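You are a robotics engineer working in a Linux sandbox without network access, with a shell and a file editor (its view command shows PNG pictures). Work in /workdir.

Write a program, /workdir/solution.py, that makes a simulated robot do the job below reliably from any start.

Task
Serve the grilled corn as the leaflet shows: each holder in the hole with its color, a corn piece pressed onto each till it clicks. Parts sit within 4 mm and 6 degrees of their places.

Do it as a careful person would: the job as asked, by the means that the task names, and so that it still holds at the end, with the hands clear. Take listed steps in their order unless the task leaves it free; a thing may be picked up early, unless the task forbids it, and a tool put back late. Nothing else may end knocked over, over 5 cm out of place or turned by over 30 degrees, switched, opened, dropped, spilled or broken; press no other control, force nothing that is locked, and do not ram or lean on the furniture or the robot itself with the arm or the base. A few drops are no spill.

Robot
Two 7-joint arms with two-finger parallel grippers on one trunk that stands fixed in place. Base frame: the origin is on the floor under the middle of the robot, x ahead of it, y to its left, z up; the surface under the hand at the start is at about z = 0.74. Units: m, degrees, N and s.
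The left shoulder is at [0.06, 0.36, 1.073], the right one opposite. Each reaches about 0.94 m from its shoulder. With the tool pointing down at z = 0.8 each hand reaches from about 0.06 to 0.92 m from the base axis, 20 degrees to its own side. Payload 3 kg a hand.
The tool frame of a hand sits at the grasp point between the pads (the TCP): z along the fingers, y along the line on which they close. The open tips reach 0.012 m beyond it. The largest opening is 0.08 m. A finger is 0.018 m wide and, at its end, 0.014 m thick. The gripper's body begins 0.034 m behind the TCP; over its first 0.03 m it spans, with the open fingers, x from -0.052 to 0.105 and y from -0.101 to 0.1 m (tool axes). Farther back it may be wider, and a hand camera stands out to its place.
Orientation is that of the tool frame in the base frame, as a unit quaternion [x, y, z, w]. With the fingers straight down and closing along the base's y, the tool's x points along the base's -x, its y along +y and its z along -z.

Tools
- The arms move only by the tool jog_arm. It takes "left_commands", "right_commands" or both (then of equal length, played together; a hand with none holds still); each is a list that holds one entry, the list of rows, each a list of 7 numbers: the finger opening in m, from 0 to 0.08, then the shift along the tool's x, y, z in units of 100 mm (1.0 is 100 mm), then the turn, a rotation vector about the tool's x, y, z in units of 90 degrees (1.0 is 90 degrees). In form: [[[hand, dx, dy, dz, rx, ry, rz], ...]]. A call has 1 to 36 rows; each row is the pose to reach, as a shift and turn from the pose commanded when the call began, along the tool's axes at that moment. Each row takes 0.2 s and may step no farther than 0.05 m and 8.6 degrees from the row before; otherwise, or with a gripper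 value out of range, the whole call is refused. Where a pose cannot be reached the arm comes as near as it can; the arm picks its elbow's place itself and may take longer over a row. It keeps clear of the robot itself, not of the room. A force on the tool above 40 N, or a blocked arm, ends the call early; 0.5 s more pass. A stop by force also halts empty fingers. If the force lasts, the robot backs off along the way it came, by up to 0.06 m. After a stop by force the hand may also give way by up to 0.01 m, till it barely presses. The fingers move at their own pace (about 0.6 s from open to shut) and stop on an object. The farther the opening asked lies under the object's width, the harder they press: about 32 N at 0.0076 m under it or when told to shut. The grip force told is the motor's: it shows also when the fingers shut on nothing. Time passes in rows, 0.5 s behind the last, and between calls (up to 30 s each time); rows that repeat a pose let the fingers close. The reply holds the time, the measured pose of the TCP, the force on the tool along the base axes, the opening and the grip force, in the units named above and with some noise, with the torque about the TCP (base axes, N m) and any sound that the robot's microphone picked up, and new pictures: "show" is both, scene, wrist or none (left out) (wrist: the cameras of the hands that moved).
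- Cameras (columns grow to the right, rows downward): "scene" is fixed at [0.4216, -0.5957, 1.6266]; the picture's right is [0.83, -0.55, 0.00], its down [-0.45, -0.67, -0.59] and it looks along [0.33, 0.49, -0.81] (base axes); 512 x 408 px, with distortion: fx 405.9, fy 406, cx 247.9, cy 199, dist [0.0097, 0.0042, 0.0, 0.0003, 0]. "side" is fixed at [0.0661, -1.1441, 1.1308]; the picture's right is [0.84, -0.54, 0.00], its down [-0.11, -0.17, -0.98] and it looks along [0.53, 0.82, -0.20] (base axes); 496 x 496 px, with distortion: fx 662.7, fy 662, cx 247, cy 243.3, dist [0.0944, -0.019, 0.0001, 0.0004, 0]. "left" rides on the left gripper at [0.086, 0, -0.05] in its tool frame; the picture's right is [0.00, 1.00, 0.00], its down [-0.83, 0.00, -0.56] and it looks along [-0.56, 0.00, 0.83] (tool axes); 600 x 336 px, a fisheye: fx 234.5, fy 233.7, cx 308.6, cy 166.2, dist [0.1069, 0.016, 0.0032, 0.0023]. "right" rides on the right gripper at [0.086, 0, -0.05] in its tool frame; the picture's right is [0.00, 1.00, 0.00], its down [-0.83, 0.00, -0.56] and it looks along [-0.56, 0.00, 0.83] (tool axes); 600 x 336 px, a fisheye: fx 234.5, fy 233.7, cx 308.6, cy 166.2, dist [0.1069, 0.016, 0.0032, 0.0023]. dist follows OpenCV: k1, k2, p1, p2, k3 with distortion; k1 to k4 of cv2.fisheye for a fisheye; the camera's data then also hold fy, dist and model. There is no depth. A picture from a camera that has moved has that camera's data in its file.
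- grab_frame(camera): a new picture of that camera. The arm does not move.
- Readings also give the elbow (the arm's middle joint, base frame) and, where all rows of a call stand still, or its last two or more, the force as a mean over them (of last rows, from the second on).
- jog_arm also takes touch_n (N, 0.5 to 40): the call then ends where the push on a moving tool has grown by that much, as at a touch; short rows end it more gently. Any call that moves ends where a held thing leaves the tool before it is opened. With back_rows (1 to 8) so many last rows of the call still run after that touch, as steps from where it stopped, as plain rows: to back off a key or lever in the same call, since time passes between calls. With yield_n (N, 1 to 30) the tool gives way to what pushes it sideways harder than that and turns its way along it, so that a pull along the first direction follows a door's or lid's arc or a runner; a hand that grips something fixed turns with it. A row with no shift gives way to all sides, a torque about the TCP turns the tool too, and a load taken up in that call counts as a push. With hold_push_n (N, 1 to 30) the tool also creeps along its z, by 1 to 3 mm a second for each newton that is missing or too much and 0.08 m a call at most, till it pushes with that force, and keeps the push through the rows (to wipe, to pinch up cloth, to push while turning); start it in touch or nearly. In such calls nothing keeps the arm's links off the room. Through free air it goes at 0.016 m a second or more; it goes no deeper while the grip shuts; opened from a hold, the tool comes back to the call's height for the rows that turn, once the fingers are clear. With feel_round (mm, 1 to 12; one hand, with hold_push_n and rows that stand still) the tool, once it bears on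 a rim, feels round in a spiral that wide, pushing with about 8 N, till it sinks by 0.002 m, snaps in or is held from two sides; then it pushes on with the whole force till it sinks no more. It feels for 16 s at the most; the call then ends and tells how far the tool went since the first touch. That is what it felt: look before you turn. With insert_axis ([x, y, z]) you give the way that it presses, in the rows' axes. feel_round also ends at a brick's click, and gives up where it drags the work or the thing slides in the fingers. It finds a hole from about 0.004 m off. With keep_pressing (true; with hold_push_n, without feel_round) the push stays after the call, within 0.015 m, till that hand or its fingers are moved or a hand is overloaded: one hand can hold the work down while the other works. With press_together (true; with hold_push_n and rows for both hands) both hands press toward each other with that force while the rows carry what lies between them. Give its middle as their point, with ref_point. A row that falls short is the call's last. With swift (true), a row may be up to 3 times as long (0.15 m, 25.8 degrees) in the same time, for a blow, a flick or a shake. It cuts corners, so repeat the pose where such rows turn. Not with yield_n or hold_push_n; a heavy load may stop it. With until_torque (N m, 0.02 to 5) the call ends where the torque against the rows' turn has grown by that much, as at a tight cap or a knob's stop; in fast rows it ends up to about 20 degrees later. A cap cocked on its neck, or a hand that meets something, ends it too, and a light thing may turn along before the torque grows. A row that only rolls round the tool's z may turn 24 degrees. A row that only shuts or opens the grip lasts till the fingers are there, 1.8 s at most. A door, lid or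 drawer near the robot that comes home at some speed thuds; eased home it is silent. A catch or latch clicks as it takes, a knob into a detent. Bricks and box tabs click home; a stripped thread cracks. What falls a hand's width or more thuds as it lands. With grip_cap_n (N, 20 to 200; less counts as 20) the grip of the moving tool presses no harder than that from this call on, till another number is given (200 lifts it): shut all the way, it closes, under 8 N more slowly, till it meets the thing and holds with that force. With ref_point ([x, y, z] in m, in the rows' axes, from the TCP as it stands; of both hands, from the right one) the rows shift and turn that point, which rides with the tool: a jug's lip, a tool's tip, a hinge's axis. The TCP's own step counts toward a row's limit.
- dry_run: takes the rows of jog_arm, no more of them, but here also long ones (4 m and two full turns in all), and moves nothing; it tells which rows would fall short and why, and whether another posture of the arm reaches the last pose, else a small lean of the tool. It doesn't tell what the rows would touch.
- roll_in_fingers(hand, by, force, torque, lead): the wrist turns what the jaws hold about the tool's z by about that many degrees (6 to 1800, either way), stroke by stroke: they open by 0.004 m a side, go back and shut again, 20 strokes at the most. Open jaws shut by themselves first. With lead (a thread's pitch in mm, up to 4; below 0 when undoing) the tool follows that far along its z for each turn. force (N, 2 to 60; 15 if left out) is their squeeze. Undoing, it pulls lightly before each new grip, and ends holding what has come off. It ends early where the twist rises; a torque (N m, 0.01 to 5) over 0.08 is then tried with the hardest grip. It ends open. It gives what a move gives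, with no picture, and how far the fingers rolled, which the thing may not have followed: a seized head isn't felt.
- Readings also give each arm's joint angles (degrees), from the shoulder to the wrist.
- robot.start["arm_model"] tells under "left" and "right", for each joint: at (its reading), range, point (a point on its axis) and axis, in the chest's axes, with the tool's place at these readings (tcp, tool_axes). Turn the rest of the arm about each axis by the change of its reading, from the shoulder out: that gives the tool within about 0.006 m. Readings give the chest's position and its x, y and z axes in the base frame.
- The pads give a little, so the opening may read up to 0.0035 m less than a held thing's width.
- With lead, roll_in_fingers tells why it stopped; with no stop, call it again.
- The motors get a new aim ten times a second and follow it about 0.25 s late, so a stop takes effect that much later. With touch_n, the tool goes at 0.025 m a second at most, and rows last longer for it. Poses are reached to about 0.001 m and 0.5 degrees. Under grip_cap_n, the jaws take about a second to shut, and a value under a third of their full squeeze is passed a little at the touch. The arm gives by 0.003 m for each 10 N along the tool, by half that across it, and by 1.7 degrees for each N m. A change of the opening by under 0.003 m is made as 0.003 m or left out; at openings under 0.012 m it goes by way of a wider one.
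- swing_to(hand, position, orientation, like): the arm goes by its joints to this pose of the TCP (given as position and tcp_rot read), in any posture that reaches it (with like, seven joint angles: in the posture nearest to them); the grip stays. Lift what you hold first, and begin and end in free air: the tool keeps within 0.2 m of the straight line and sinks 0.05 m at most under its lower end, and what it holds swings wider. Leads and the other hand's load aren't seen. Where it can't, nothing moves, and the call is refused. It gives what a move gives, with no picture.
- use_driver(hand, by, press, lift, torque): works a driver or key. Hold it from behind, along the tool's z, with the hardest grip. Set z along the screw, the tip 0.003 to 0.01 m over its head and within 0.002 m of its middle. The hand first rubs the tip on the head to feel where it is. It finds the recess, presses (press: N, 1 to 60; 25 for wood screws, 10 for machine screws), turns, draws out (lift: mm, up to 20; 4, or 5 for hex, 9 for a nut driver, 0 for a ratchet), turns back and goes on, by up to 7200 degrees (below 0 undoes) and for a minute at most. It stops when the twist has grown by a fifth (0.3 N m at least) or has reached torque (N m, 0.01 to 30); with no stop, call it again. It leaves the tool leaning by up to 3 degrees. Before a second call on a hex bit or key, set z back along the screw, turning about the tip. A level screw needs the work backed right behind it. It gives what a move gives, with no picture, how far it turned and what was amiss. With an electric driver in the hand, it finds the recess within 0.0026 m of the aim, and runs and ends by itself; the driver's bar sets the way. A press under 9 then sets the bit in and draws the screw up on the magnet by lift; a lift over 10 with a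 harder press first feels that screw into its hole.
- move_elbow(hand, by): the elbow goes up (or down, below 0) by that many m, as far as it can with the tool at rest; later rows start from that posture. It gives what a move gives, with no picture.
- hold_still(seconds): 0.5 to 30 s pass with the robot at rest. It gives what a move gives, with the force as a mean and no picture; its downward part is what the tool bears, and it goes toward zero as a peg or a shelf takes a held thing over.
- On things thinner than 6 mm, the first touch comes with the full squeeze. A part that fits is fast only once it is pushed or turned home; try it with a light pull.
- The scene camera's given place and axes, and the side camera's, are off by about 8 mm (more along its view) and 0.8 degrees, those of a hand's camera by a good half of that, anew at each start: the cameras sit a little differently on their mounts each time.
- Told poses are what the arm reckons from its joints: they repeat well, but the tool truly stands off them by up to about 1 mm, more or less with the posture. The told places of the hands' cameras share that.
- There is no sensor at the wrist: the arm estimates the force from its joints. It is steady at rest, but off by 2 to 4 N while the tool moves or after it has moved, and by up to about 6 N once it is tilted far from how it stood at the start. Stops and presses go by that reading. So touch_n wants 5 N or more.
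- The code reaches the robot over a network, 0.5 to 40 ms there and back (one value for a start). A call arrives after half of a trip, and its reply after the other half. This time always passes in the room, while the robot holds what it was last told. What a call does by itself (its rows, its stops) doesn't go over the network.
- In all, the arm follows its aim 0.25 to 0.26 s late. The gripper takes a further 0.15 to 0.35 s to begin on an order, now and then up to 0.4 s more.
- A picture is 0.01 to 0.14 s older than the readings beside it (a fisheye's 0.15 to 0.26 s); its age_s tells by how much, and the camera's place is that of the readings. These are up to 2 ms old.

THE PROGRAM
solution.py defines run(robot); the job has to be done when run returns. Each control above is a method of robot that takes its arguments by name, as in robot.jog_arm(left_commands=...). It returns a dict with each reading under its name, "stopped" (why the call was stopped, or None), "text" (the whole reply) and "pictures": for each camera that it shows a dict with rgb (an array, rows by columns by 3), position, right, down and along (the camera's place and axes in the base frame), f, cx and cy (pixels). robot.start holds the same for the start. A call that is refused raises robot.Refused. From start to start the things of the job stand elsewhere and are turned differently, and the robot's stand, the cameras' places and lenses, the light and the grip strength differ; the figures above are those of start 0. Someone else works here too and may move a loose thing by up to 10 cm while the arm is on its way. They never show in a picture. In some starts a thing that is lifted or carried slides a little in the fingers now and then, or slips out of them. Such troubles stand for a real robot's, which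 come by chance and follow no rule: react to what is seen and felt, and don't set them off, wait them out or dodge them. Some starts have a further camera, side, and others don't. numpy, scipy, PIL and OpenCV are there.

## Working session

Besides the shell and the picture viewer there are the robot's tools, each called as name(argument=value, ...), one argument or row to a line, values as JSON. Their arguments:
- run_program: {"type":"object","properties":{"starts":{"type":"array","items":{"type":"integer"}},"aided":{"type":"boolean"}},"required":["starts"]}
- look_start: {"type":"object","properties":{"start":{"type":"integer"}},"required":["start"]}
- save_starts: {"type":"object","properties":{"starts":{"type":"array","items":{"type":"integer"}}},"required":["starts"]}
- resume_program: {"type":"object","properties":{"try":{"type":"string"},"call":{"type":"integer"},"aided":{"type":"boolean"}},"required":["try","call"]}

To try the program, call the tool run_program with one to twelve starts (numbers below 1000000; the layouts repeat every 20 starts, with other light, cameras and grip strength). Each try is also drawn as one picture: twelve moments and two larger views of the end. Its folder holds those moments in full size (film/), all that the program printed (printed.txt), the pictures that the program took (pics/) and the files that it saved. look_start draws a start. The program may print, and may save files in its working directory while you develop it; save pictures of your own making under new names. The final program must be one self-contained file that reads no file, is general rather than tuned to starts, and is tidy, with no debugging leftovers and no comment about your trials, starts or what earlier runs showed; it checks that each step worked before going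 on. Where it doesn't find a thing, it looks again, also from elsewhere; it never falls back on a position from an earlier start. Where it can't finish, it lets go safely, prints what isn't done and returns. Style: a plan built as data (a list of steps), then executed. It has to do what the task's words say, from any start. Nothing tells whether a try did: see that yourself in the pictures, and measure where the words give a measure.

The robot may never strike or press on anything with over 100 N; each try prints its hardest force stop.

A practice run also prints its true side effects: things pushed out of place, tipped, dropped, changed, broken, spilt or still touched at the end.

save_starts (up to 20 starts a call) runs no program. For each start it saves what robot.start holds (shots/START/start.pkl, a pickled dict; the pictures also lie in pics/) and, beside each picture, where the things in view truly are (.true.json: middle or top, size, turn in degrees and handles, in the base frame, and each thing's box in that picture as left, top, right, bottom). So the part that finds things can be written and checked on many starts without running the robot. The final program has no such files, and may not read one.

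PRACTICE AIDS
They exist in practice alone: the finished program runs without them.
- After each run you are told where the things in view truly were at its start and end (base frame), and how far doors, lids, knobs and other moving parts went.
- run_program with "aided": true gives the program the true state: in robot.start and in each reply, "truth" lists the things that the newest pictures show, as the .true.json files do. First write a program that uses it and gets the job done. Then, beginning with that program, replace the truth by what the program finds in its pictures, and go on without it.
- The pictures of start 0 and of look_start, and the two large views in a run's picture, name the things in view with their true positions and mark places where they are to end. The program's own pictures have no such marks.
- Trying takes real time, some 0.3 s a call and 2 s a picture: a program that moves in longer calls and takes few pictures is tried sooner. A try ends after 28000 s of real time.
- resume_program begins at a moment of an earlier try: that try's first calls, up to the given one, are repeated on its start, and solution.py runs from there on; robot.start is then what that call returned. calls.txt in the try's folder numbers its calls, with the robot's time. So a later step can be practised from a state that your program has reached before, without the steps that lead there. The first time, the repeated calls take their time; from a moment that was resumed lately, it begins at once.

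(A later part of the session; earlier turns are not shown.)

View /workdir/view/a.png

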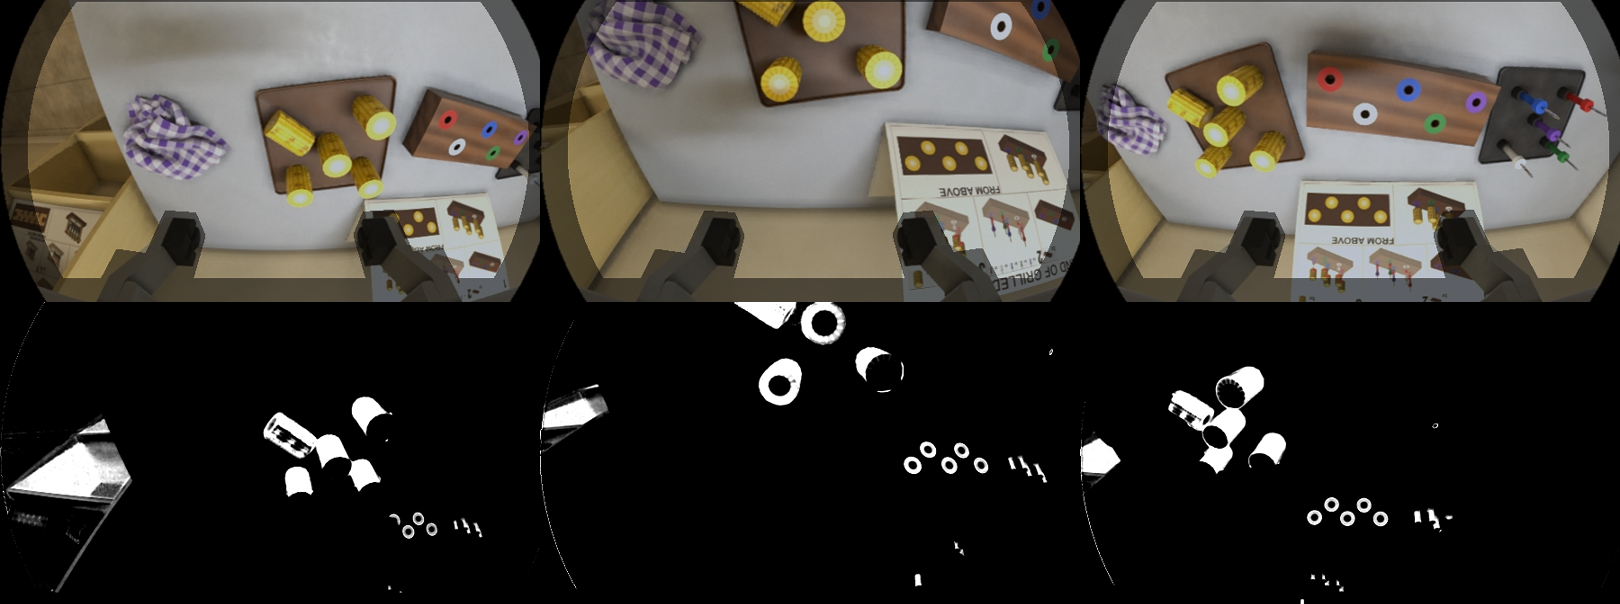

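```bash
cd /workdir; wc -l src/*.py; cat src/a_head.py src/b_vision.py
```

```text
  170 src/a_head.py
  410 src/b_vision.py
  190 src/c_arm.py
  115 src/d_plan.py
  477 src/e_job.py
 1362 total
"""Serve grilled corn: each holder in the hole of its colour, then a corn piece clicked onto each.

The hand cameras find everything. They are first calibrated on the coloured rings of the stand.
Lengths are in m and angles in degrees, in the robot's base frame unless a name says otherwise.
"""
import itertools
from dataclasses import dataclass, replace

import cv2
import numpy as np
from scipy.optimize import least_squares, linear_sum_assignment
from scipy.spatial.transform import Rotation

UP = np.array([0.0, 0.0, 1.0])
TABLE = 0.74
TRAY_FLOOR, TRAY_RIM, SOCKET_TOP = TABLE + 0.004, TABLE + 0.011, TABLE + 0.024
STAND_LENGTH, STAND_WIDTH, STAND_TOP = 0.31, 0.12, TABLE + 0.047
HOLES = np.array([[-0.12, 0.025, 0], [-0.06, -0.025, 0], [0, 0.025, 0], [0.06, -0.025, 0], [0.12, 0.025, 0]])
HOLE_DEPTH = 0.032
HEAD_TOP = 0.074    # where a corn piece sits on a holder, over the holder's bottom end
COLOURS = ("red", "white", "blue", "green", "purple")
WORK_AREA = ((0.33, 0.92), (-0.72, 0.72))


class Trouble(Exception):
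    """Something did not go as expected; the step may be tried again."""


class Slip(Trouble):
    """The held part is no longer between the fingers."""


# ---------------------------------------------------------------- geometry

def unit(v):
    return v / (np.linalg.norm(v, axis=-1, keepdims=True) + 1e-12)


def dot(a, b):
    return np.sum(a * b, axis=-1, keepdims=True)


def turn(axis, degrees):
    return cv2.Rodrigues(np.radians(degrees) * np.array(axis, float))[0]


def level(heading):
    """Horizontal unit vector(s) of a heading."""
    a = np.radians(heading)
    return np.stack([np.cos(a), np.sin(a), np.zeros_like(a)], -1)


def heading_of(v):
    return np.degrees(np.arctan2(v[1], v[0]))


def angle_between(a, b):
    return np.degrees(np.arccos(np.clip(np.dot(a, b), -1, 1)))


def at_height(point, z):
    return np.array([point[0], point[1], z])


def apart(a, b):
    """Horizontal distance."""
    return float(np.hypot(a[0] - b[0], a[1] - b[1]))


def tool_axes(yaw, pitch=0.0):
    """Fingers down; at yaw 0 the camera is on the robot's side; a positive pitch raises the camera."""
    return turn(UP, yaw) @ np.diag([-1.0, 1.0, -1.0]) @ turn([0, 1, 0], pitch)


@dataclass(frozen=True)
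class Shape:
    """A turned body. Heights count along its axis from the bottom end."""
    rims: tuple       # (height, radius, +1 / -1 for a face that looks up / down, 0 for a flat ring)
    sides: tuple      # (height, radius) where the flanks are looked for
    solid: tuple      # (height, radius) of balls that fill the body
    probe: tuple      # (height, radius) of a place that is sure to show the body's colour
    length: float
    width: float      # what the fingers read when they hold it


RING = Shape(rims=((0, 0.019, 0), (0, -0.0075, 0)), sides=(), solid=(), probe=(0, 0.013), length=0, width=0)
HOLDER = Shape(rims=((0.0015, 0.0066, -1), (0.062, 0.012, -1), (0.072, 0.012, 1)),
               sides=tuple((h, 0.0068) for h in np.linspace(0.004, 0.05, 10)) + ((0.065, 0.012), (0.069, 0.012)),
               solid=((0.007, 0.008), (0.022, 0.008), (0.037, 0.008), (0.052, 0.008), (0.066, 0.013),
                      (0.082, 0.004), (0.092, 0.004), (0.102, 0.004), (0.111, 0.003)),
               probe=(0.066, 0.006), length=0.114, width=0.0044)
HOLDER_IN_RING = replace(HOLDER, rims=((HOLE_DEPTH, 0.019, 0), *HOLDER.rims[1:]), sides=HOLDER.sides[-2:])
CORN = Shape(rims=((0, 0.023, -1), (0.072, 0.023, 1)),
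             sides=tuple((h, 0.0235) for h in np.linspace(0.005, 0.067, 8)),
             solid=((0.016, 0.026), (0.036, 0.026), (0.052, 0.027)),
             probe=(0.036, 0.016), length=0.072, width=0.047)


@dataclass(eq=False)
class Part:
    shape: Shape
    colour: str
    foot: np.ndarray      # middle of the bottom end
    axis: np.ndarray      # from the bottom end to the top
    score: float = 0.0    # how well it matched the pictures, 1 at best
    end_known: bool = False    # for lying corn: whether it was seen which end has the bore

    def at(self, height):
        return self.foot + height * self.axis

    @property
    def middle(self):
        return self.at(self.shape.length / 2)

    @property
    def lying(self):
        return abs(self.axis[2]) < 0.7

    def flipped(self):
        return replace(self, foot=self.at(self.shape.length), axis=-self.axis)

    def balls(self):
        return np.array([[*self.at(h), r] for h, r in self.shape.solid])


@dataclass
class Stand:
    centre: np.ndarray    # middle of the top face
    yaw: float
    colours: tuple = ()

    def place(self, points):
        return self.centre + points @ turn(UP, self.yaw).T

    def hole(self, colour):
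        return self.place(HOLES[self.colours.index(colour)])

    def ring(self, colour):
        return Part(RING, colour, self.hole(colour), UP)

    def seat(self, shape, hole, colour):
        """A holder in the hole of one colour, or a corn piece on that holder."""
        return Part(shape, colour, self.hole(hole) + UP * (HEAD_TOP * (shape is CORN) - HOLE_DEPTH), UP)

    def balls(self):
        x, y = np.meshgrid(np.linspace(-1, 1, 17) * (STAND_LENGTH / 2 - 0.007), np.linspace(-1, 1, 7) * (STAND_WIDTH / 2 - 0.007))
        return np.insert(self.place(np.stack([x.ravel(), y.ravel(), np.full(x.size, -0.011)], -1)), 3, 0.012, axis=1)


def hand_boxes(opening):
    """The hand as boxes (low corner, high corner) in the tool frame; the first four are the fingers."""
    w = opening / 2
    return np.array([[[-0.009, w, -0.012], [0.009, w + 0.014, 0.012]],
                     [[-0.009, -w - 0.014, -0.012], [0.009, -w, 0.012]],
                     [[-0.011, w, -0.034], [0.011, w + 0.027, -0.012]],
                     [[-0.011, -w - 0.027, -0.034], [0.011, -w, -0.012]],
                     [[-0.022, -0.102, -0.06], [0.022, 0.102, -0.034]],
                     [[-0.03, -0.104, -0.11], [0.03, 0.104, -0.06]],
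                     [[-0.054, -0.025, -0.085], [-0.02, 0.025, -0.044]],
                     [[0.074, -0.015, -0.085], [0.112, 0.015, -0.048]],
                     [[0.03, -0.015, -0.1], [0.08, 0.015, -0.068]],
                     [[-0.046, -0.095, -0.15], [0.046, 0.095, -0.11]],
                     [[-0.06, -0.06, -0.29], [0.06, 0.06, -0.15]]])


def box_corners(boxes):
    pick = np.array(list(itertools.product((0, 1), repeat=3)))
    return boxes[:, pick, np.arange(3)]


# ---------------------------------------------------------------- pictures

# Hue, its spread and the least saturation.
HUES = {"red": (358, 9, 0.43), "corn": (47, 10, 0.50), "green": (128, 42, 0.25),
        "blue": (219, 17, 0.30), "purple": (282, 34, 0.18), "wood": (17, 8, 0.20)}


def ramp(x, low, high):
    return np.clip((x - low) / (high - low), 0, 1)


class Camera:
    """What is learnt about a hand camera: its colour cast, and how it truly sits on its mount."""

    def __init__(self):
        self.gain = None
        self.mount = np.zeros(6)    # shift (m) and turn (rad) in the camera's own axes

    def balance(self, rgb):
        """Scales the colours so that the grey table looks grey."""
        rgb = rgb.astype(np.float32) / 255
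        if self.gain is None:
            hsv = cv2.cvtColor(rgb, cv2.COLOR_RGB2HSV)
            self.gain = 0.65 / np.median(rgb[(hsv[..., 1] < 0.2) & (hsv[..., 2] > 0.3)], axis=0)
        return rgb * self.gain


class Picture:
    def __init__(self, shot, camera, tcp, axes, opening):
        self.shot, self.camera, self.tcp, self.axes, self.opening = shot, camera, tcp, axes, opening
        self.rgb = camera.balance(shot["rgb"])
        self.maps = {}
        self.clear = self.unhidden()

    def pose(self):
        told = np.array([self.shot[k] for k in ("right", "down", "along")])
        mount = self.camera.mount
        return self.shot["position"] + mount[:3] @ told, cv2.Rodrigues(mount[3:])[0] @ told

    def project(self, points):
        position, axes = self.pose()
        local = (points - position) @ axes.T
        radius = np.hypot(local[..., 0], local[..., 1]) + 1e-9
        angle = np.arctan2(radius, local[..., 2])
        bent = angle * np.polyval([*self.shot["dist"][3::-1], 1.0], angle * angle)
        scale = (bent / radius)[..., None] * [self.shot["f"], self.shot["fy"]]
        return local[..., :2] * scale + [self.shot["cx"], self.shot["cy"]]

    def unhidden(self):
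        """1 where the picture shows the room, 0 outside the lens and on the hand's own fingers."""
        mask = np.zeros(self.rgb.shape[:2], np.uint8)
        cv2.circle(mask, (round(self.shot["cx"]), round(self.shot["cy"])), round(1.2 * self.shot["f"]), 1, -1)
        for corners in box_corners(hand_boxes(self.opening)[:4]):
            pixels = self.project(self.tcp + corners @ self.axes.T)
            cv2.fillConvexPoly(mask, cv2.convexHull(pixels.round().astype(np.int32)), 0)
        mask[-25:] = 0
        return cv2.erode(mask, np.ones((5, 5)), borderValue=0).astype(np.float32)

    def hide(self, part):
        """Leaves the part, which stands in front of other things, out of later matches."""
        for ball in part.balls():
            points = ball[:3] + ball[3] * np.concatenate([level(np.arange(0, 360, 30)), [UP, -UP]])
            cv2.fillConvexPoly(self.clear, cv2.convexHull(self.project(points).round().astype(np.int32)), 0)

    def map(self, colour):
        """How much each pixel looks like the colour, from 0 to 1."""
        if colour not in self.maps:
            rgb = cv2.GaussianBlur(self.rgb, (0, 0), 0.6)
            hue, saturation, value = cv2.split(cv2.cvtColor(rgb, cv2.COLOR_RGB2HSV))
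            not_lilac = ramp((rgb[..., ::2].min(-1) - rgb[..., 1]) / (value + 0.01), 0.06, 0.03)
            if colour == "white":
                found = ramp(saturation, 0.42, 0.30) * ramp(value, 0.28, 0.42) * (1 - self.map("wood")) * not_lilac
            elif colour == "table":
                found = ramp(saturation, 0.40, 0.28) * ramp(value, 0.26, 0.34) * ramp(value, 0.95, 0.85) * not_lilac
            elif colour == "kernels":
                found = np.log(value + 0.05) - cv2.GaussianBlur(np.log(value + 0.05), (0, 0), 6)
            elif colour == "dark":
                found = ramp(value, 0.36, 0.24) * ramp(saturation * value, 0.12, 0.07)
            else:
                centre, spread, least = HUES[colour]
                found = (ramp(np.abs((hue - centre + 180) % 360 - 180), spread + 6, spread)
                         * ramp(saturation, least, least + 0.15) * ramp(saturation * value, 0.04, 0.09))
            self.maps[colour] = found.astype(np.float32)
        return self.maps[colour]

    def read(self, image, pixels):
        """The image's values at an array of pixels, 0 outside of it."""
        count = pixels.size // 2
        rows = np.resize(pixels.astype(np.float32), (count // 256 + 1, 256, 2))
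        values = cv2.remap(image, rows, None, cv2.INTER_LINEAR).reshape(-1, *image.shape[2:])
        return values[:count].reshape(pixels.shape[:-1] + image.shape[2:])

    def seen(self, colour, points):
        """The colour's map at an array of points, and whether they are in view."""
        pixels = self.project(points)
        return self.read(self.map(colour), pixels), self.read(self.clear, pixels)


def table_grid(step, z, area=WORK_AREA):
    x, y = np.meshgrid(np.arange(*area[0], step), np.arange(*area[1], step))
    return np.stack([x, y, np.full_like(x, z)], -1)


def seen_in_all(pictures, colour, points):
    """The colour's map at the points, as a mean over the pictures that show them."""
    found, shown = np.array([picture.seen(colour, points) for picture in pictures]).swapaxes(0, 1)
    return (found * shown).sum(0) / (shown.sum(0) + 0.05)


def seen_around(pictures, colour, centres, radius):
    return seen_in_all(pictures, colour, centres[:, None] + radius * level(np.arange(0, 360, 45))).mean(1)


# ---------------------------------------------------------------- matching outlines

def outline(shape, feet, axes, eye):
    """For many poses of a shape: points of its outline as seen from eye, the way out, and which count."""
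    feet, axes = feet[:, None], axes[:, None]
    towards = eye - feet
    front = towards - dot(towards, axes) * axes
    reach = np.linalg.norm(front, axis=-1, keepdims=True) + 1e-9
    front = front / reach
    side = np.cross(axes, front)
    around = (np.arange(20)[:, None] + 0.5) * np.pi / 10
    radial = np.cos(around) * front + np.sin(around) * side
    points, ways, counts = [], [], []
    for height, radius, face in shape.rims:
        points.append(feet + height * axes + radius * radial)
        across, along = dot(eye - points[-1], radial), dot(eye - points[-1], axes)
        ways.append(np.sign(along) * unit(along * radial - across * axes))
        counts.append(across * along * face <= 0)
    if shape.sides:
        height, radius = np.array(shape.sides).T[..., None]
        sine = np.minimum(radius / reach, 1)
        for sign in (-1, 1):
            ways.append(sine * front + sign * np.sqrt(1 - sine ** 2) * side)
            points.append(feet + height * axes + radius * ways[-1])
            counts.append(sine < 1)
    return np.concatenate(points, 1), np.concatenate(ways, 1), np.concatenate(counts, 1)[..., 0]


def match(pictures, part, feet, axes, margin, above=0.0):
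    """For each pose of the part: how well its outline's points fit (1 each at best), and how many are in view.

    A margin of some pixels compares the colours inside and outside the outline; margin 0 rates
    the contrast right on it. What lies under the height `above` is hidden.
    """
    total, weight = 0.0, 0.0
    for picture in pictures:
        eye = picture.pose()[0]
        points, ways, counts = outline(part.shape, feet, axes, eye)
        pixels = picture.project(points)
        normals = unit(picture.project(points + 0.0005 * ways) - pixels)
        counts = counts * (points[..., 2] > above) * picture.read(picture.clear, pixels)
        colour, offsets = picture.map(part.colour), max(margin, 1.0) * normals
        inside = picture.read(colour, pixels - max(margin, 2.0) * normals)
        contrast = np.linalg.norm(picture.read(picture.rgb, pixels + offsets) - picture.read(picture.rgb, pixels - offsets), axis=-1)
        if margin:
            same = ramp(contrast, 0.3, 0.08) if part.colour == "white" else picture.read(colour, pixels + offsets)
            fit = inside * (2 - 0.7 * same) - 1
        else:
            fit = (0.2 + 0.8 * inside) * np.tanh(2.5 * contrast)
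        total, weight = total + (fit * counts).sum(1), weight + counts.sum(1)
    return total, weight


def rating(pictures, part, feet, axes, margin, above=0.0):
    """The mean fit of the outline; poses that are hardly in view rate low."""
    total, weight = match(pictures, part, feet, axes, margin, above)
    return total / np.maximum(weight, 22)


def pixel_size(pictures, point):
    return min(np.linalg.norm(picture.pose()[0] - point) / picture.shot["f"] for picture in pictures)


def search(score, count, span, widest):
    """Coarse-to-fine search over `count` amounts from -1 to 1, where 1 is `span` pixels."""
    steps = 9 if count < 3 else 7
    grid = np.array(list(itertools.product(np.linspace(-1, 1, steps), repeat=count)))
    best, scale = np.zeros(count), 1.0
    while scale * span > 0.15:
        margin = 0 if scale * span < 2.5 else min(max(scale * span / 3, 2.5), widest)
        amounts = best + scale * grid
        best, scale = amounts[score(amounts, margin).argmax()], scale * 0.4
    return best


def refine(pictures, part, shifts, turns=(), pivot=None, above=0.0, stiffness=0.0):
    """The pose near the part's that fits best. Shifts and turns (rotation vectors) span the search."""
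    pivot = part.middle if pivot is None else pivot
    shifts, turns = np.reshape(shifts, (-1, 3)), np.reshape(turns, (-1, 3))
    pixel = pixel_size(pictures, part.middle)
    widest = max(0.7 * min(abs(rim[1]) for rim in part.shape.rims) / pixel, 1.5)

    def poses(amounts):
        rotations = Rotation.from_rotvec(amounts[:, len(shifts):] @ turns, degrees=True)
        return pivot + amounts[:, :len(shifts)] @ shifts + rotations.apply(part.foot - pivot), rotations.apply(part.axis)

    def score(amounts, margin):
        return match(pictures, part, *poses(amounts), margin, above)[0] - stiffness * np.sum(amounts ** 2, 1)

    best = search(score, len(shifts) + len(turns), np.linalg.norm(shifts, axis=1).max() / pixel, widest)
    feet, axes = poses(best[None])
    margin = min(widest, max(3.0, 0.0025 / pixel))
    return replace(part, foot=feet[0], axis=axes[0], score=rating(pictures, part, feet, axes, margin, above)[0])


def on_table(reach):
    return reach * np.eye(3)[:2]


# ---------------------------------------------------------------- the stand

def locate_stand(pictures, yaws=range(0, 360, 5)):
    """The score and the pose at which a wooden top with five coloured rings fits best."""
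    step, half = 0.006, 31
    grid = table_grid(step, STAND_TOP, ((0.2, 1.05), (-0.7, 0.7)))
    wood = seen_in_all(pictures, "wood", grid)
    paint = np.max([seen_in_all(pictures, colour, grid) for colour in COLOURS], axis=0)
    offsets = table_grid(1, 0, ((-half, half + 1),) * 2) * step
    best = (-np.inf, None)
    for yaw in yaws:
        local = offsets @ turn(UP, yaw)
        beyond = np.maximum(np.abs(local[..., 0]) - STAND_LENGTH / 2, np.abs(local[..., 1]) - STAND_WIDTH / 2)
        from_hole = np.linalg.norm(local[:, :, None] - HOLES, axis=-1).min(-1)
        rings, top, border = (from_hole > 0.007) & (from_hole < 0.019), (beyond < 0) & (from_hole > 0.023), abs(beyond - 0.014) < 0.01
        rings, top, border = (mask.astype(np.float32) / mask.sum() for mask in (rings, top, border))
        scores = (cv2.filter2D(wood, -1, top - rings - 0.5 * border, borderType=cv2.BORDER_CONSTANT)
                  + cv2.filter2D(paint, -1, rings - top, borderType=cv2.BORDER_CONSTANT))
        if scores.max() > best[0]:
            best = (scores.max(), Stand(grid.reshape(-1, 3)[scores.argmax()], yaw))
    return best


def refine_stand(pictures, stand, done):
    """The score and the pose near the given one at which the stand, with what is on it, fits best."""
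    parts = [stand.seat(CORN, hole, "corn") if hole in done[CORN]
             else replace(stand.seat(HOLDER, hole, hole), shape=HOLDER_IN_RING) if hole in done[HOLDER]
             else stand.ring(hole) for hole in COLOURS]

    def score(amounts, margin):
        rotations = Rotation.from_rotvec(amounts[:, 2:] * 6 * UP, degrees=True)
        centres, axes = stand.centre + amounts[:, :2] @ on_table(0.012), np.tile(UP, (len(amounts), 1))
        return sum(match(pictures, part, centres + rotations.apply(part.foot - stand.centre), axes, margin)[0] for part in parts)

    best = search(score, 3, 0.012 / pixel_size(pictures, stand.centre), 3.0)
    return score(best[None], 3.0)[0], replace(stand, centre=stand.centre + best[:2] @ on_table(0.012), yaw=stand.yaw + 6 * best[2])


def ring_colours(pictures, stand):
    """The colour of each hole's ring."""
    shares = np.array([seen_around(pictures, colour, stand.place(HOLES), 0.013) for colour in COLOURS]).T
    return tuple(COLOURS[i] for i in linear_sum_assignment(-shares)[1])


def sight_rings(picture, stand, reach):
    """The rings that are plain to see near their expected places, as (hole's number, ring)."""
    rings = [refine([picture], stand.ring(colour), on_table(reach)) for colour in stand.colours]
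    return [(i, ring) for i, ring in enumerate(rings) if ring.score > 0.7
            and picture.seen("wood", ring.foot + 0.02 * level(np.arange(0, 360, 30))[None])[1].min() > 0.9]


def calibrate(camera, pictures, stand):
    """Fits the camera's mount and the stand's pose to several views; also gives the misfit in pixels."""
    sightings = []

    def misfit(x):
        camera.mount = x[:6]
        holes = Stand(x[6:9], x[9]).place(HOLES)
        errors = [(picture.project(holes[numbers]) - pixels).ravel() for picture, numbers, pixels in sightings]
        return np.concatenate([*errors, x[:3] / 0.02, x[3:6] / 0.025, [(x[8] - STAND_TOP) / 0.001]])

    for reach in (0.016, 0.005):
        sightings.clear()
        for picture in pictures:
            rings = sight_rings(picture, stand, reach)
            if rings:
                sightings.append((picture, [i for i, _ in rings], picture.project(np.array([r.foot for _, r in rings]))))
        if sum(len(numbers) for _, numbers, _ in sightings) < 12:
            return stand, np.inf
        fit = least_squares(misfit, [*camera.mount, *stand.centre, stand.yaw], loss="soft_l1", f_scale=0.5,
                            x_scale=[0.001] * 9 + [0.1])
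        camera.mount, stand = fit.x[:6], replace(stand, centre=fit.x[6:9], yaw=fit.x[9])
    return stand, np.percentile(np.abs(fit.fun[:-7]), 85)


# ---------------------------------------------------------------- holders and corn

def resting(shape, spots, heading=None):
    """Feet and axes of a shape that stands, or lies along a heading, with its middle over the spots."""
    spots = np.array(spots, float)
    if heading is None:
        spots[..., 2] = TRAY_FLOOR if shape is HOLDER else TABLE + 0.002
        return spots, np.broadcast_to(UP, spots.shape)
    axis = level(heading) if shape is CORN else unit(level(heading) + 0.08 * UP)
    spots[..., 2] = TABLE + (0.0255 if shape is CORN else 0.0135)
    return spots - axis * shape.length / 2, np.broadcast_to(axis, spots.shape)


def hidden_under(part):
    """Under this height an upright holder is inside a socket or a hole."""
    if part.shape is not HOLDER or part.lying:
        return 0.0
    return SOCKET_TOP if part.foot[2] < TRAY_FLOOR + 0.005 else STAND_TOP + 0.004


def settle(pictures, part, reach):
    """Refines the pose of a part that rests on something."""
    return refine(pictures, part, on_table(reach), [14 * UP] if part.lying else [], above=hidden_under(part))


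def overlap(a, b):
    first, second = a.balls(), b.balls()
    distances = np.linalg.norm(first[:, None, :3] - second[:, :3], axis=-1)
    return np.any(distances < 0.72 * (first[:, 3:] + second[:, 3]))


def guesses(pictures, shape, colour, heading):
    """The best few poses on a grid over the table, for one way of resting."""
    feet, axes = resting(shape, table_grid(0.006 if shape is CORN else 0.004, 0), heading)
    height, radius = shape.probe
    centres = feet + height * axes
    likely = seen_in_all(pictures, colour, centres + radius * level(0)) > 0.3
    likely[likely] = seen_around(pictures, colour, centres[likely], radius) > 0.55
    if colour == "white" and heading is None:
        likely[likely] = seen_around(pictures, "dark", feet[likely], 0.02) > 0.45
    feet, axes = feet[likely], axes[likely]
    if not len(feet):
        return []
    model = Part(shape, colour, feet[0], axes[0])
    scores = rating(pictures, model, feet, axes, 3.0 if shape is CORN else 2.0, hidden_under(model))
    return [Part(shape, colour, feet[i], axes[i], scores[i]) for i in np.argsort(-scores)[:400] if scores[i] > 0.25]


def find_parts(pictures, shape, colour, most, lying=True):
    """Parts of one colour anywhere on the table, best first. A lying corn piece may be end for end."""
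    headings = [None, *(range(0, 180 if shape is CORN else 360, 15) if lying else ())]
    left = sorted((g for h in headings for g in guesses(pictures, shape, colour, h)), key=lambda g: -g.score)
    tried = []
    while left and len(tried) < 2 * most + 2:
        guess = left[0]
        tried.append(settle(pictures, guess, 0.008))
        left = [g for g in left if g.lying != guess.lying or apart(g.middle, guess.middle) > 0.028]
    found = []
    for part in sorted(tried, key=lambda p: -p.score):
        if part.score > 0.45 and not any(overlap(part, other) for other in found):
            found.append(part)
    return found[:most]


def holder_in_hand(picture, holder):
    """The pose of a held holder, which may have slid or turned between the pads.

    The rims tell that; the flanks only tell the place along the line on which the fingers close.
    """
    closing, rims = picture.axes[:, 1], replace(holder, shape=replace(HOLDER, sides=()))
    fits = []
    for slide, swing in ((0.003, 2.5), (0.012, 8)):
        fit = refine([picture], rims, [0.001 * np.cross(closing, holder.axis), slide * holder.axis], [swing * closing],
                     picture.tcp, stiffness=1.0)
        fits.append(refine([picture], replace(fit, shape=HOLDER), [0.002 * closing]))
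    return fits[int(fits[1].score > fits[0].score + 0.04)]


def corn_in_hand(picture, before, corn):
    """The pose of a held corn piece, from its kernels as the picture before the grip showed them."""
    def pattern(of, points):
        pixels = of.project(of.tcp + points @ of.axes.T)
        values = of.read(of.map("kernels"), pixels)
        return unit(values - values.mean(-1, keepdims=True))

    foot, axis = (corn.foot - before.tcp) @ before.axes, corn.axis @ before.axes
    eye, closing = (before.pose()[0] - before.tcp) @ before.axes - foot, np.array([0.0, 1.0, 0.0])
    front, across = unit(eye - np.dot(eye, axis) * axis), np.cross(closing, axis)
    height, around = (grid.reshape(-1, 1) for grid in np.meshgrid(np.arange(0.003, 0.07, 0.0016), np.arange(-0.7, 0.71, 0.1)))
    points = foot + height * axis + 0.0225 * (np.cos(around) * front + np.sin(around) * np.cross(axis, front))
    points = points[before.seen("corn", before.tcp + points @ before.axes.T)[1] > 0.9]
    known, ways = pattern(before, points), np.array([axis, closing, across]) / 1000

    def shifted(amounts, what):
        """Amounts: mm along the piece, along the closing line and across, and degrees about that line."""
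        rotations = Rotation.from_rotvec(amounts[:, 3:] * closing, degrees=True).as_matrix()
        return what @ rotations.swapaxes(1, 2) + (amounts[:, :3] @ ways)[:, None]

    def misfit(amounts):
        return np.concatenate([pattern(picture, shifted(amounts[None], points))[0] - known, amounts / [300, 300, 20, 300]])

    grid = np.array(list(itertools.product(np.arange(-12, 12.1, 1.2), np.arange(-4.5, 4.6, 1.5), [0], np.arange(-9, 9.1, 1))))
    firsts = grid[np.argsort(-pattern(picture, shifted(grid, points)) @ known)[:8]]
    best = min((least_squares(misfit, first, jac=slopes(misfit)) for first in firsts), key=lambda fit: fit.cost)
    ends = shifted(best.x[None], np.array([foot, foot + axis]))[0]
    return replace(corn, foot=picture.tcp + picture.axes @ (ends[0] * [1, 0, 1]), axis=picture.axes @ (ends[1] - ends[0]),
                   score=1 - best.cost)


def slopes(function, step=0.15):
    return lambda x: np.array([function(x + d) - function(x - d) for d in step * np.eye(len(x))]).T / (2 * step)


def bore_darkness(picture, centre, normal):
    """How much darker the middle of a corn piece's end face is than the core around it."""
    across = unit(np.cross(normal, picture.pose()[0] - centre))
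    a, b = np.meshgrid(*[np.arange(-0.012, 0.0121, 0.001)] * 2)
    points = centre + a[..., None] * across + b[..., None] * np.cross(normal, across)
    light = cv2.GaussianBlur(picture.read(picture.rgb, picture.project(points)).mean(-1), (0, 0), 1.2)
    radius = np.hypot(a, b)
    return 1 - light[radius < 0.005].min() / np.median(light[abs(radius - 0.009) < 0.002])
```

```bash
cd /workdir; cat src/c_arm.py src/d_plan.py
```

```text
# ---------------------------------------------------------------- arms

@dataclass(frozen=True)
class Pose:
    tcp: np.ndarray
    yaw: float
    pitch: float = 0.0

    @property
    def axes(self):
        return tool_axes(self.yaw, self.pitch)

    def raised(self, by):
        return replace(self, tcp=self.tcp + by * UP)

    def backed(self, by):
        return replace(self, tcp=self.tcp - by * self.axes[:, 2])

    def at_height(self, z):
        return replace(self, tcp=at_height(self.tcp, z))

    def towards(self, other, share):
        return Pose(self.tcp + share * (other.tcp - self.tcp), self.yaw + share * (other.yaw - self.yaw),
                    self.pitch + share * (other.pitch - self.pitch))


@dataclass(frozen=True)
class Grip:
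    """How a part sits in the hand: its foot in the tool frame, and the pitch at which it is upright."""
    foot: tuple
    lean: float

    @classmethod
    def at(cls, height, lean, short=0.0):
        """The grip at that height on the part, with the TCP stopping short of its axis."""
        return cls(tuple(short * UP - height * cls((), lean).axis), lean)

    @classmethod
    def of(cls, part, tcp, axes):
        axis = part.axis @ axes
        return cls(tuple((part.foot - tcp) @ axes), np.degrees(np.arctan2(axis[0], -axis[2])))

    @property
    def axis(self):
        return np.array([np.sin(np.radians(self.lean)), 0, -np.cos(np.radians(self.lean))])

    def holding(self, part, tcp, axes):
        return replace(part, foot=tcp + axes @ self.foot, axis=axes @ self.axis)

    def pose(self, part, yaw):
        """The hand's pose on a part, at the yaw nearest to the given one that suits the part's axis."""
        if part.lying:
            yaw += (heading_of(part.axis) - yaw + 90) % 180 - 90
        tilt = np.degrees(np.arctan2(part.axis @ level(yaw), part.axis[2]))
        pitch = (self.lean + tilt + 180) % 360 - 180
        return Pose(part.foot - tool_axes(yaw, pitch) @ self.foot, yaw, pitch)


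class Arm:
    def __init__(self, robot, side):
        self.robot, self.side, self.camera = robot, side, Camera()
        model, chest = robot.start["arm_model"][side], np.array(robot.start["chest axes"])
        self.model = {key: np.array(model[key]) @ chest for key in ("point", "axis", "tcp", "tool_axes")}
        for key in ("point", "tcp"):
            self.model[key] += robot.start["chest position"]
        self.zero, self.limits = np.array(model["at"]), np.array(model["range"])
        self.shoulder, self.sense = self.model["point"][0], np.sign(self.model["axis"][0][2])
        self.pose = Pose(np.zeros(3), 0.0)
        self.read(robot.start)
        self.opening, self.clicks, self.bumps = min(self.width, 0.08), 0, 0

    # -- what the arm can reach

    def azimuth(self, point):
        return heading_of(point - self.shoulder)

    def forward(self, joints):
        rotation, shift, points, axes = np.eye(3), np.zeros(3), [], []
        for point, axis, angle in zip(self.model["point"], self.model["axis"], joints - self.zero):
            points.append(rotation @ point + shift)
            axes.append(rotation @ axis)
            rotation = rotation @ turn(axis, angle)
            shift = points[-1] - rotation @ point
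        return rotation @ self.model["tcp"] + shift, rotation @ self.model["tool_axes"].T, np.array(points), np.array(axes)

    def joints_for(self, pose):
        """The joint angles for a pose with the elbow on top, or None."""
        if np.linalg.norm(pose.backed(0.207).tcp - self.shoulder) > 0.8:
            return None
        azimuth, free, goal = self.azimuth(pose.tcp), [0, 1, 3, 4, 5, 6], pose.axes
        joints = np.array([self.sense * azimuth, 25, 0, 100, 0, 55, self.sense * (azimuth - pose.yaw)])
        for _ in range(30):
            tcp, axes, points, joint_axes = self.forward(joints)
            error = np.concatenate([pose.tcp - tcp, 0.3 * Rotation.from_matrix(goal @ axes.T).as_rotvec()])
            if np.linalg.norm(error) < 0.0005:
                return joints
            jacobian = np.hstack([np.cross(joint_axes, tcp - points), 0.3 * joint_axes])[free]
            step = np.degrees(np.linalg.solve(jacobian @ jacobian.T + 1e-4 * np.eye(6), jacobian @ error))
            joints[free] += step * min(1, 20 / np.abs(step).max())
        return None

    def wrist_for(self, pose):
        """Where the wrist is at a pose; None if a joint is near its limit, or the elbow nearly straight."""
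        joints = self.joints_for(pose)
        if joints is None or np.any(joints < self.limits[:, 0] + 10) or np.any(joints > self.limits[:, 1] - 10):
            return None
        calm = abs(joints[4]) < (100 if joints[5] > 14 else 15)    # a straight wrist must not bend sideways
        return self.forward(joints)[2][5] if joints[3] > 49 and calm else None

    # -- moving

    def read(self, reply):
        self.tcp, self.width = np.array(reply[self.side + "_position"]), reply[self.side + "_width"]
        self.axes, self.joints = Rotation.from_quat(reply[self.side + "_tcp_rot"]).as_matrix(), reply[self.side + "_joint angles"]
        yaw = self.pose.yaw + (heading_of(self.axes[:, 1]) - 90 - self.pose.yaw + 180) % 360 - 180
        self.pose = Pose(self.tcp, yaw, np.degrees(np.arctan2(self.axes[2, 0], -self.axes[2, 2])))

    def command(self, control, **arguments):
        try:
            reply = control(**arguments)
        except self.robot.Refused as refusal:
            raise Trouble(f"a move was refused: {refusal}") from refusal
        self.read(reply)
        self.clicks += "snap" in reply["text"]
        if "left the tool" in (reply["stopped"] or ""):
            raise Slip("the part slipped out of the fingers")
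        return reply

    def jog(self, rows, **options):
        commands = {self.side + "_commands": [[[float(v) for v in (self.opening, *row)] for row in rows]]}
        return self.command(self.robot.jog_arm, **commands, **options)

    def straighten(self):
        """The elbow drifts sideways over many moves; this brings it back on top while the hand stays."""
        like = self.joints_for(self.pose) if abs(self.joints[2]) > 12 else None
        if like is not None and abs(like[0] - self.joints[0]) < 90:
            self.command(self.robot.swing_to, hand=self.side, position=self.tcp.tolist(),
                         orientation=Rotation.from_matrix(self.axes).as_quat().tolist(), like=like.tolist())

    def still(self, rows, **options):
        return self.jog([[0] * 6] * rows, **options)

    def slide(self, goal, step=0.035, **options):
        """Goes straight towards a pose until it is there or is stopped; gives the last reply."""
        while True:
            start = self.pose
            turning = np.hypot(goal.yaw - start.yaw, goal.pitch - start.pitch)
            count = int(max(np.linalg.norm(goal.tcp - start.tcp) / step, turning / 7)) + 1
            poses = [start.towards(goal, i / count) for i in range(1, min(count, 24) + 1)]
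            reply = self.jog([[*(pose.tcp - self.tcp) @ self.axes * 10,
                               *Rotation.from_matrix(self.axes.T @ pose.axes).as_rotvec(degrees=True) / 90]
                              for pose in poses], **options)
            if reply["stopped"] or count <= 24 or np.linalg.norm(self.tcp - poses[-1].tcp) > 0.02:
                return reply

    def move(self, goal, within=0.004, step=0.035):
        """Goes to a pose through free air."""
        for _ in range(3):
            stopped = self.slide(goal, step)["stopped"]
            if stopped:
                self.bumps += 1
                raise Trouble(f"the {self.side} arm was stopped: {stopped}")
            askew = Rotation.from_matrix(self.axes.T @ goal.axes).magnitude()
            if np.linalg.norm(goal.tcp - self.tcp) < within and askew < 8 * within:
                return
        if np.linalg.norm(goal.tcp - self.tcp) > 0.004 or askew > 0.04:
            raise Trouble(f"the {self.side} arm falls short of a pose")

    def rise(self):
        """Goes straight up, over everything on the table."""
        if self.tcp[2] < 0.96:
            self.slide(self.pose.at_height(0.98), 0.025)

    def feel_towards(self, goal, force=7, step=0.005):
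        """Goes slowly to a pose; tells whether it touched something on the way."""
        return bool(self.slide(goal, step, touch_n=force)["stopped"])

    def fingers(self, opening):
        if opening != self.opening:
            self.opening = opening
            self.still(2)

    def press_down(self, force, rows, **options):
        self.still(rows, hold_push_n=force, insert_axis=[float(v) for v in -UP @ self.axes], **options)

    def look(self):
        reply = self.still(1, show="wrist")
        return Picture(reply["pictures"][self.side], self.camera, self.tcp, self.axes, self.width)


# ---------------------------------------------------------------- choosing grips and routes

def spike_grip(lean):
    """On a holder's spike, with the finger tips just clear of the head."""
    a = np.radians(abs(lean))
    return Grip.at(HEAD_TOP + 0.0015 + 0.012 * np.cos(a) + 0.009 * np.sin(a), lean)


# Small leans lengthen the reach; large ones turn a part between lying and standing.
GRIPS = {HOLDER: [spike_grip(lean) for lean in (0, -8, -14, -20, -42, 50)],
         CORN: [Grip.at(0.052, lean) for lean in (0, -8, -14, -20)]
         + [Grip.at(0.052, lean, 0.004) for lean in (-41, 65)]
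         + [Grip.at(0.036, lean, 0.002) for lean in (-90, 90)] + [Grip.at(0.02, 139, 0.004)]}
OPEN_TO_PICK = {HOLDER: 0.03, CORN: 0.08}
OPEN_TO_LEAVE = {HOLDER: 0.025, CORN: 0.066}
LOOK_BACK = {HOLDER: 0.07, CORN: 0.085}    # how far the hand stands back for its look before a pick


@dataclass(eq=False)
class Transfer:
    """One pick and place: to a hole of the stand or, with no hole, to a spot on the table."""
    arm: Arm
    grip: Grip
    part: Part
    pick: Pose
    goal: Part
    hole: str
    first_sight: tuple = ()    # the picture just before the grip, and the part in it
    troubles: int = 0


class Planner:
    """Finds hand poses that are in reach and clear of the things on the table."""

    def __init__(self, balls, clutter, far, left):
        self.balls, self.clutter, self.far, self.left = balls, clutter, far, left
        self.known = {}

    @staticmethod
    def gap(pose, boxes, balls):
        local = (balls[:, :3] - pose.tcp) @ pose.axes
        outside = np.maximum(np.maximum(boxes[:, None, 0] - local, local - boxes[:, None, 1]), 0)
        return np.min(np.linalg.norm(outside, axis=-1) - balls[:, 3], initial=1.0)

    def room(self, points):
        """How far the points keep from the leaflet, which leans back behind the work, and from the wall on the left."""
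        return min(np.min(self.far + 0.36 * (points[..., 2] - TABLE) - points[..., 0]), np.min(self.left - points[..., 1]))

    def clearance(self, pose, opening):
        boxes = hand_boxes(opening)
        corners = pose.tcp + box_corners(boxes) @ pose.axes.T
        if corners[:4, :, 2].min() < TABLE + 0.001 or corners[4:, :, 2].min() < TRAY_RIM + 0.002:
            return 0.0
        return min(self.gap(pose, boxes, self.balls), self.room(corners) + 0.01)

    def in_reach(self, arm, pose):
        wrist = arm.wrist_for(pose)
        return (wrist is not None and wrist[2] > TABLE + 0.14 and self.room(wrist) > 0.07
                and np.min(np.linalg.norm(self.balls[:, :3] - wrist, axis=1) - self.balls[:, 3], initial=1.0) > 0.13)

    def allows(self, arm, pose):
        return self.clearance(pose, arm.opening) > 0.01 and self.in_reach(arm, pose)

    def best_pose(self, arm, part, grip, picking):
        """The (cost, pose) at which to pick up or to put down the part, or None."""
        key = (arm, part, grip, picking)
            self.known[key] = self.seek_pose(*key)

    def seek_pose(self, arm, part, grip, picking):
        azimuth = arm.azimuth(part.middle)
        opening = (OPEN_TO_PICK if picking else OPEN_TO_LEAVE)[part.shape]
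        options = []
        for turned in range(-180, 181, 180) if part.lying else range(-195, 196, 15):
            pose = grip.pose(part, azimuth + turned)
            if not -43 < pose.pitch < 68:
                continue
            way = [pose, pose.backed(LOOK_BACK[part.shape]) if picking else pose.raised(0.06), pose.raised(0.12)]
            clearance = min(self.clearance(p, opening) for p in way[:2])
            if clearance > 0.003:
                brushes = self.gap(pose, hand_boxes(opening), self.clutter) < 0
                cost = abs(pose.yaw - azimuth) / 90 + abs(pose.pitch) / 12 + 12 * ramp(clearance, 0.014, 0) ** 2 + 3 * brushes
                options.append((cost, way))
        for cost, way in sorted(options, key=lambda option: option[0]):
            if all(self.in_reach(arm, pose) for pose in way):
                return cost, way[0]
        return None

    def transfer(self, arms, part, goal, hole):
        """The (cost, transfer) of the cheapest single pick and place that takes the part to the goal."""
        best = (np.inf, None)
        for arm, grip in itertools.product(arms, GRIPS[part.shape]):
            if abs(grip.lean) > 25 and ((hole and part.shape is CORN) or not (part.lying or goal.lying)):
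                continue
            if sum(abs(grip.pose(p, 0).pitch) for p in (part, goal) if not p.lying) / 12 >= best[0]:
                continue
            pick = self.best_pose(arm, part, grip, picking=True)
            place = pick and self.best_pose(arm, goal, grip, picking=False)
            if place and pick[0] + place[0] < best[0]:
                best = (pick[0] + place[0], Transfer(arm, grip, part, pick[1], goal, hole))
        return best[0] + 3 * apart(part.middle, goal.middle), best[1]

    def route(self, arms, part, stages):
        """The (cost, first transfer) of the cheapest route through one (pose, hole or None) of each stage."""
        best = (np.inf, None)
        for stop, hole in stages[0]:
            cost, leg = self.transfer(arms, part, stop, hole)
            if cost < best[0] and len(stages) > 1:
                cost += self.route(arms, stop, stages[1:])[0]
            if cost < best[0]:
                best = (cost, leg)
        return best
```

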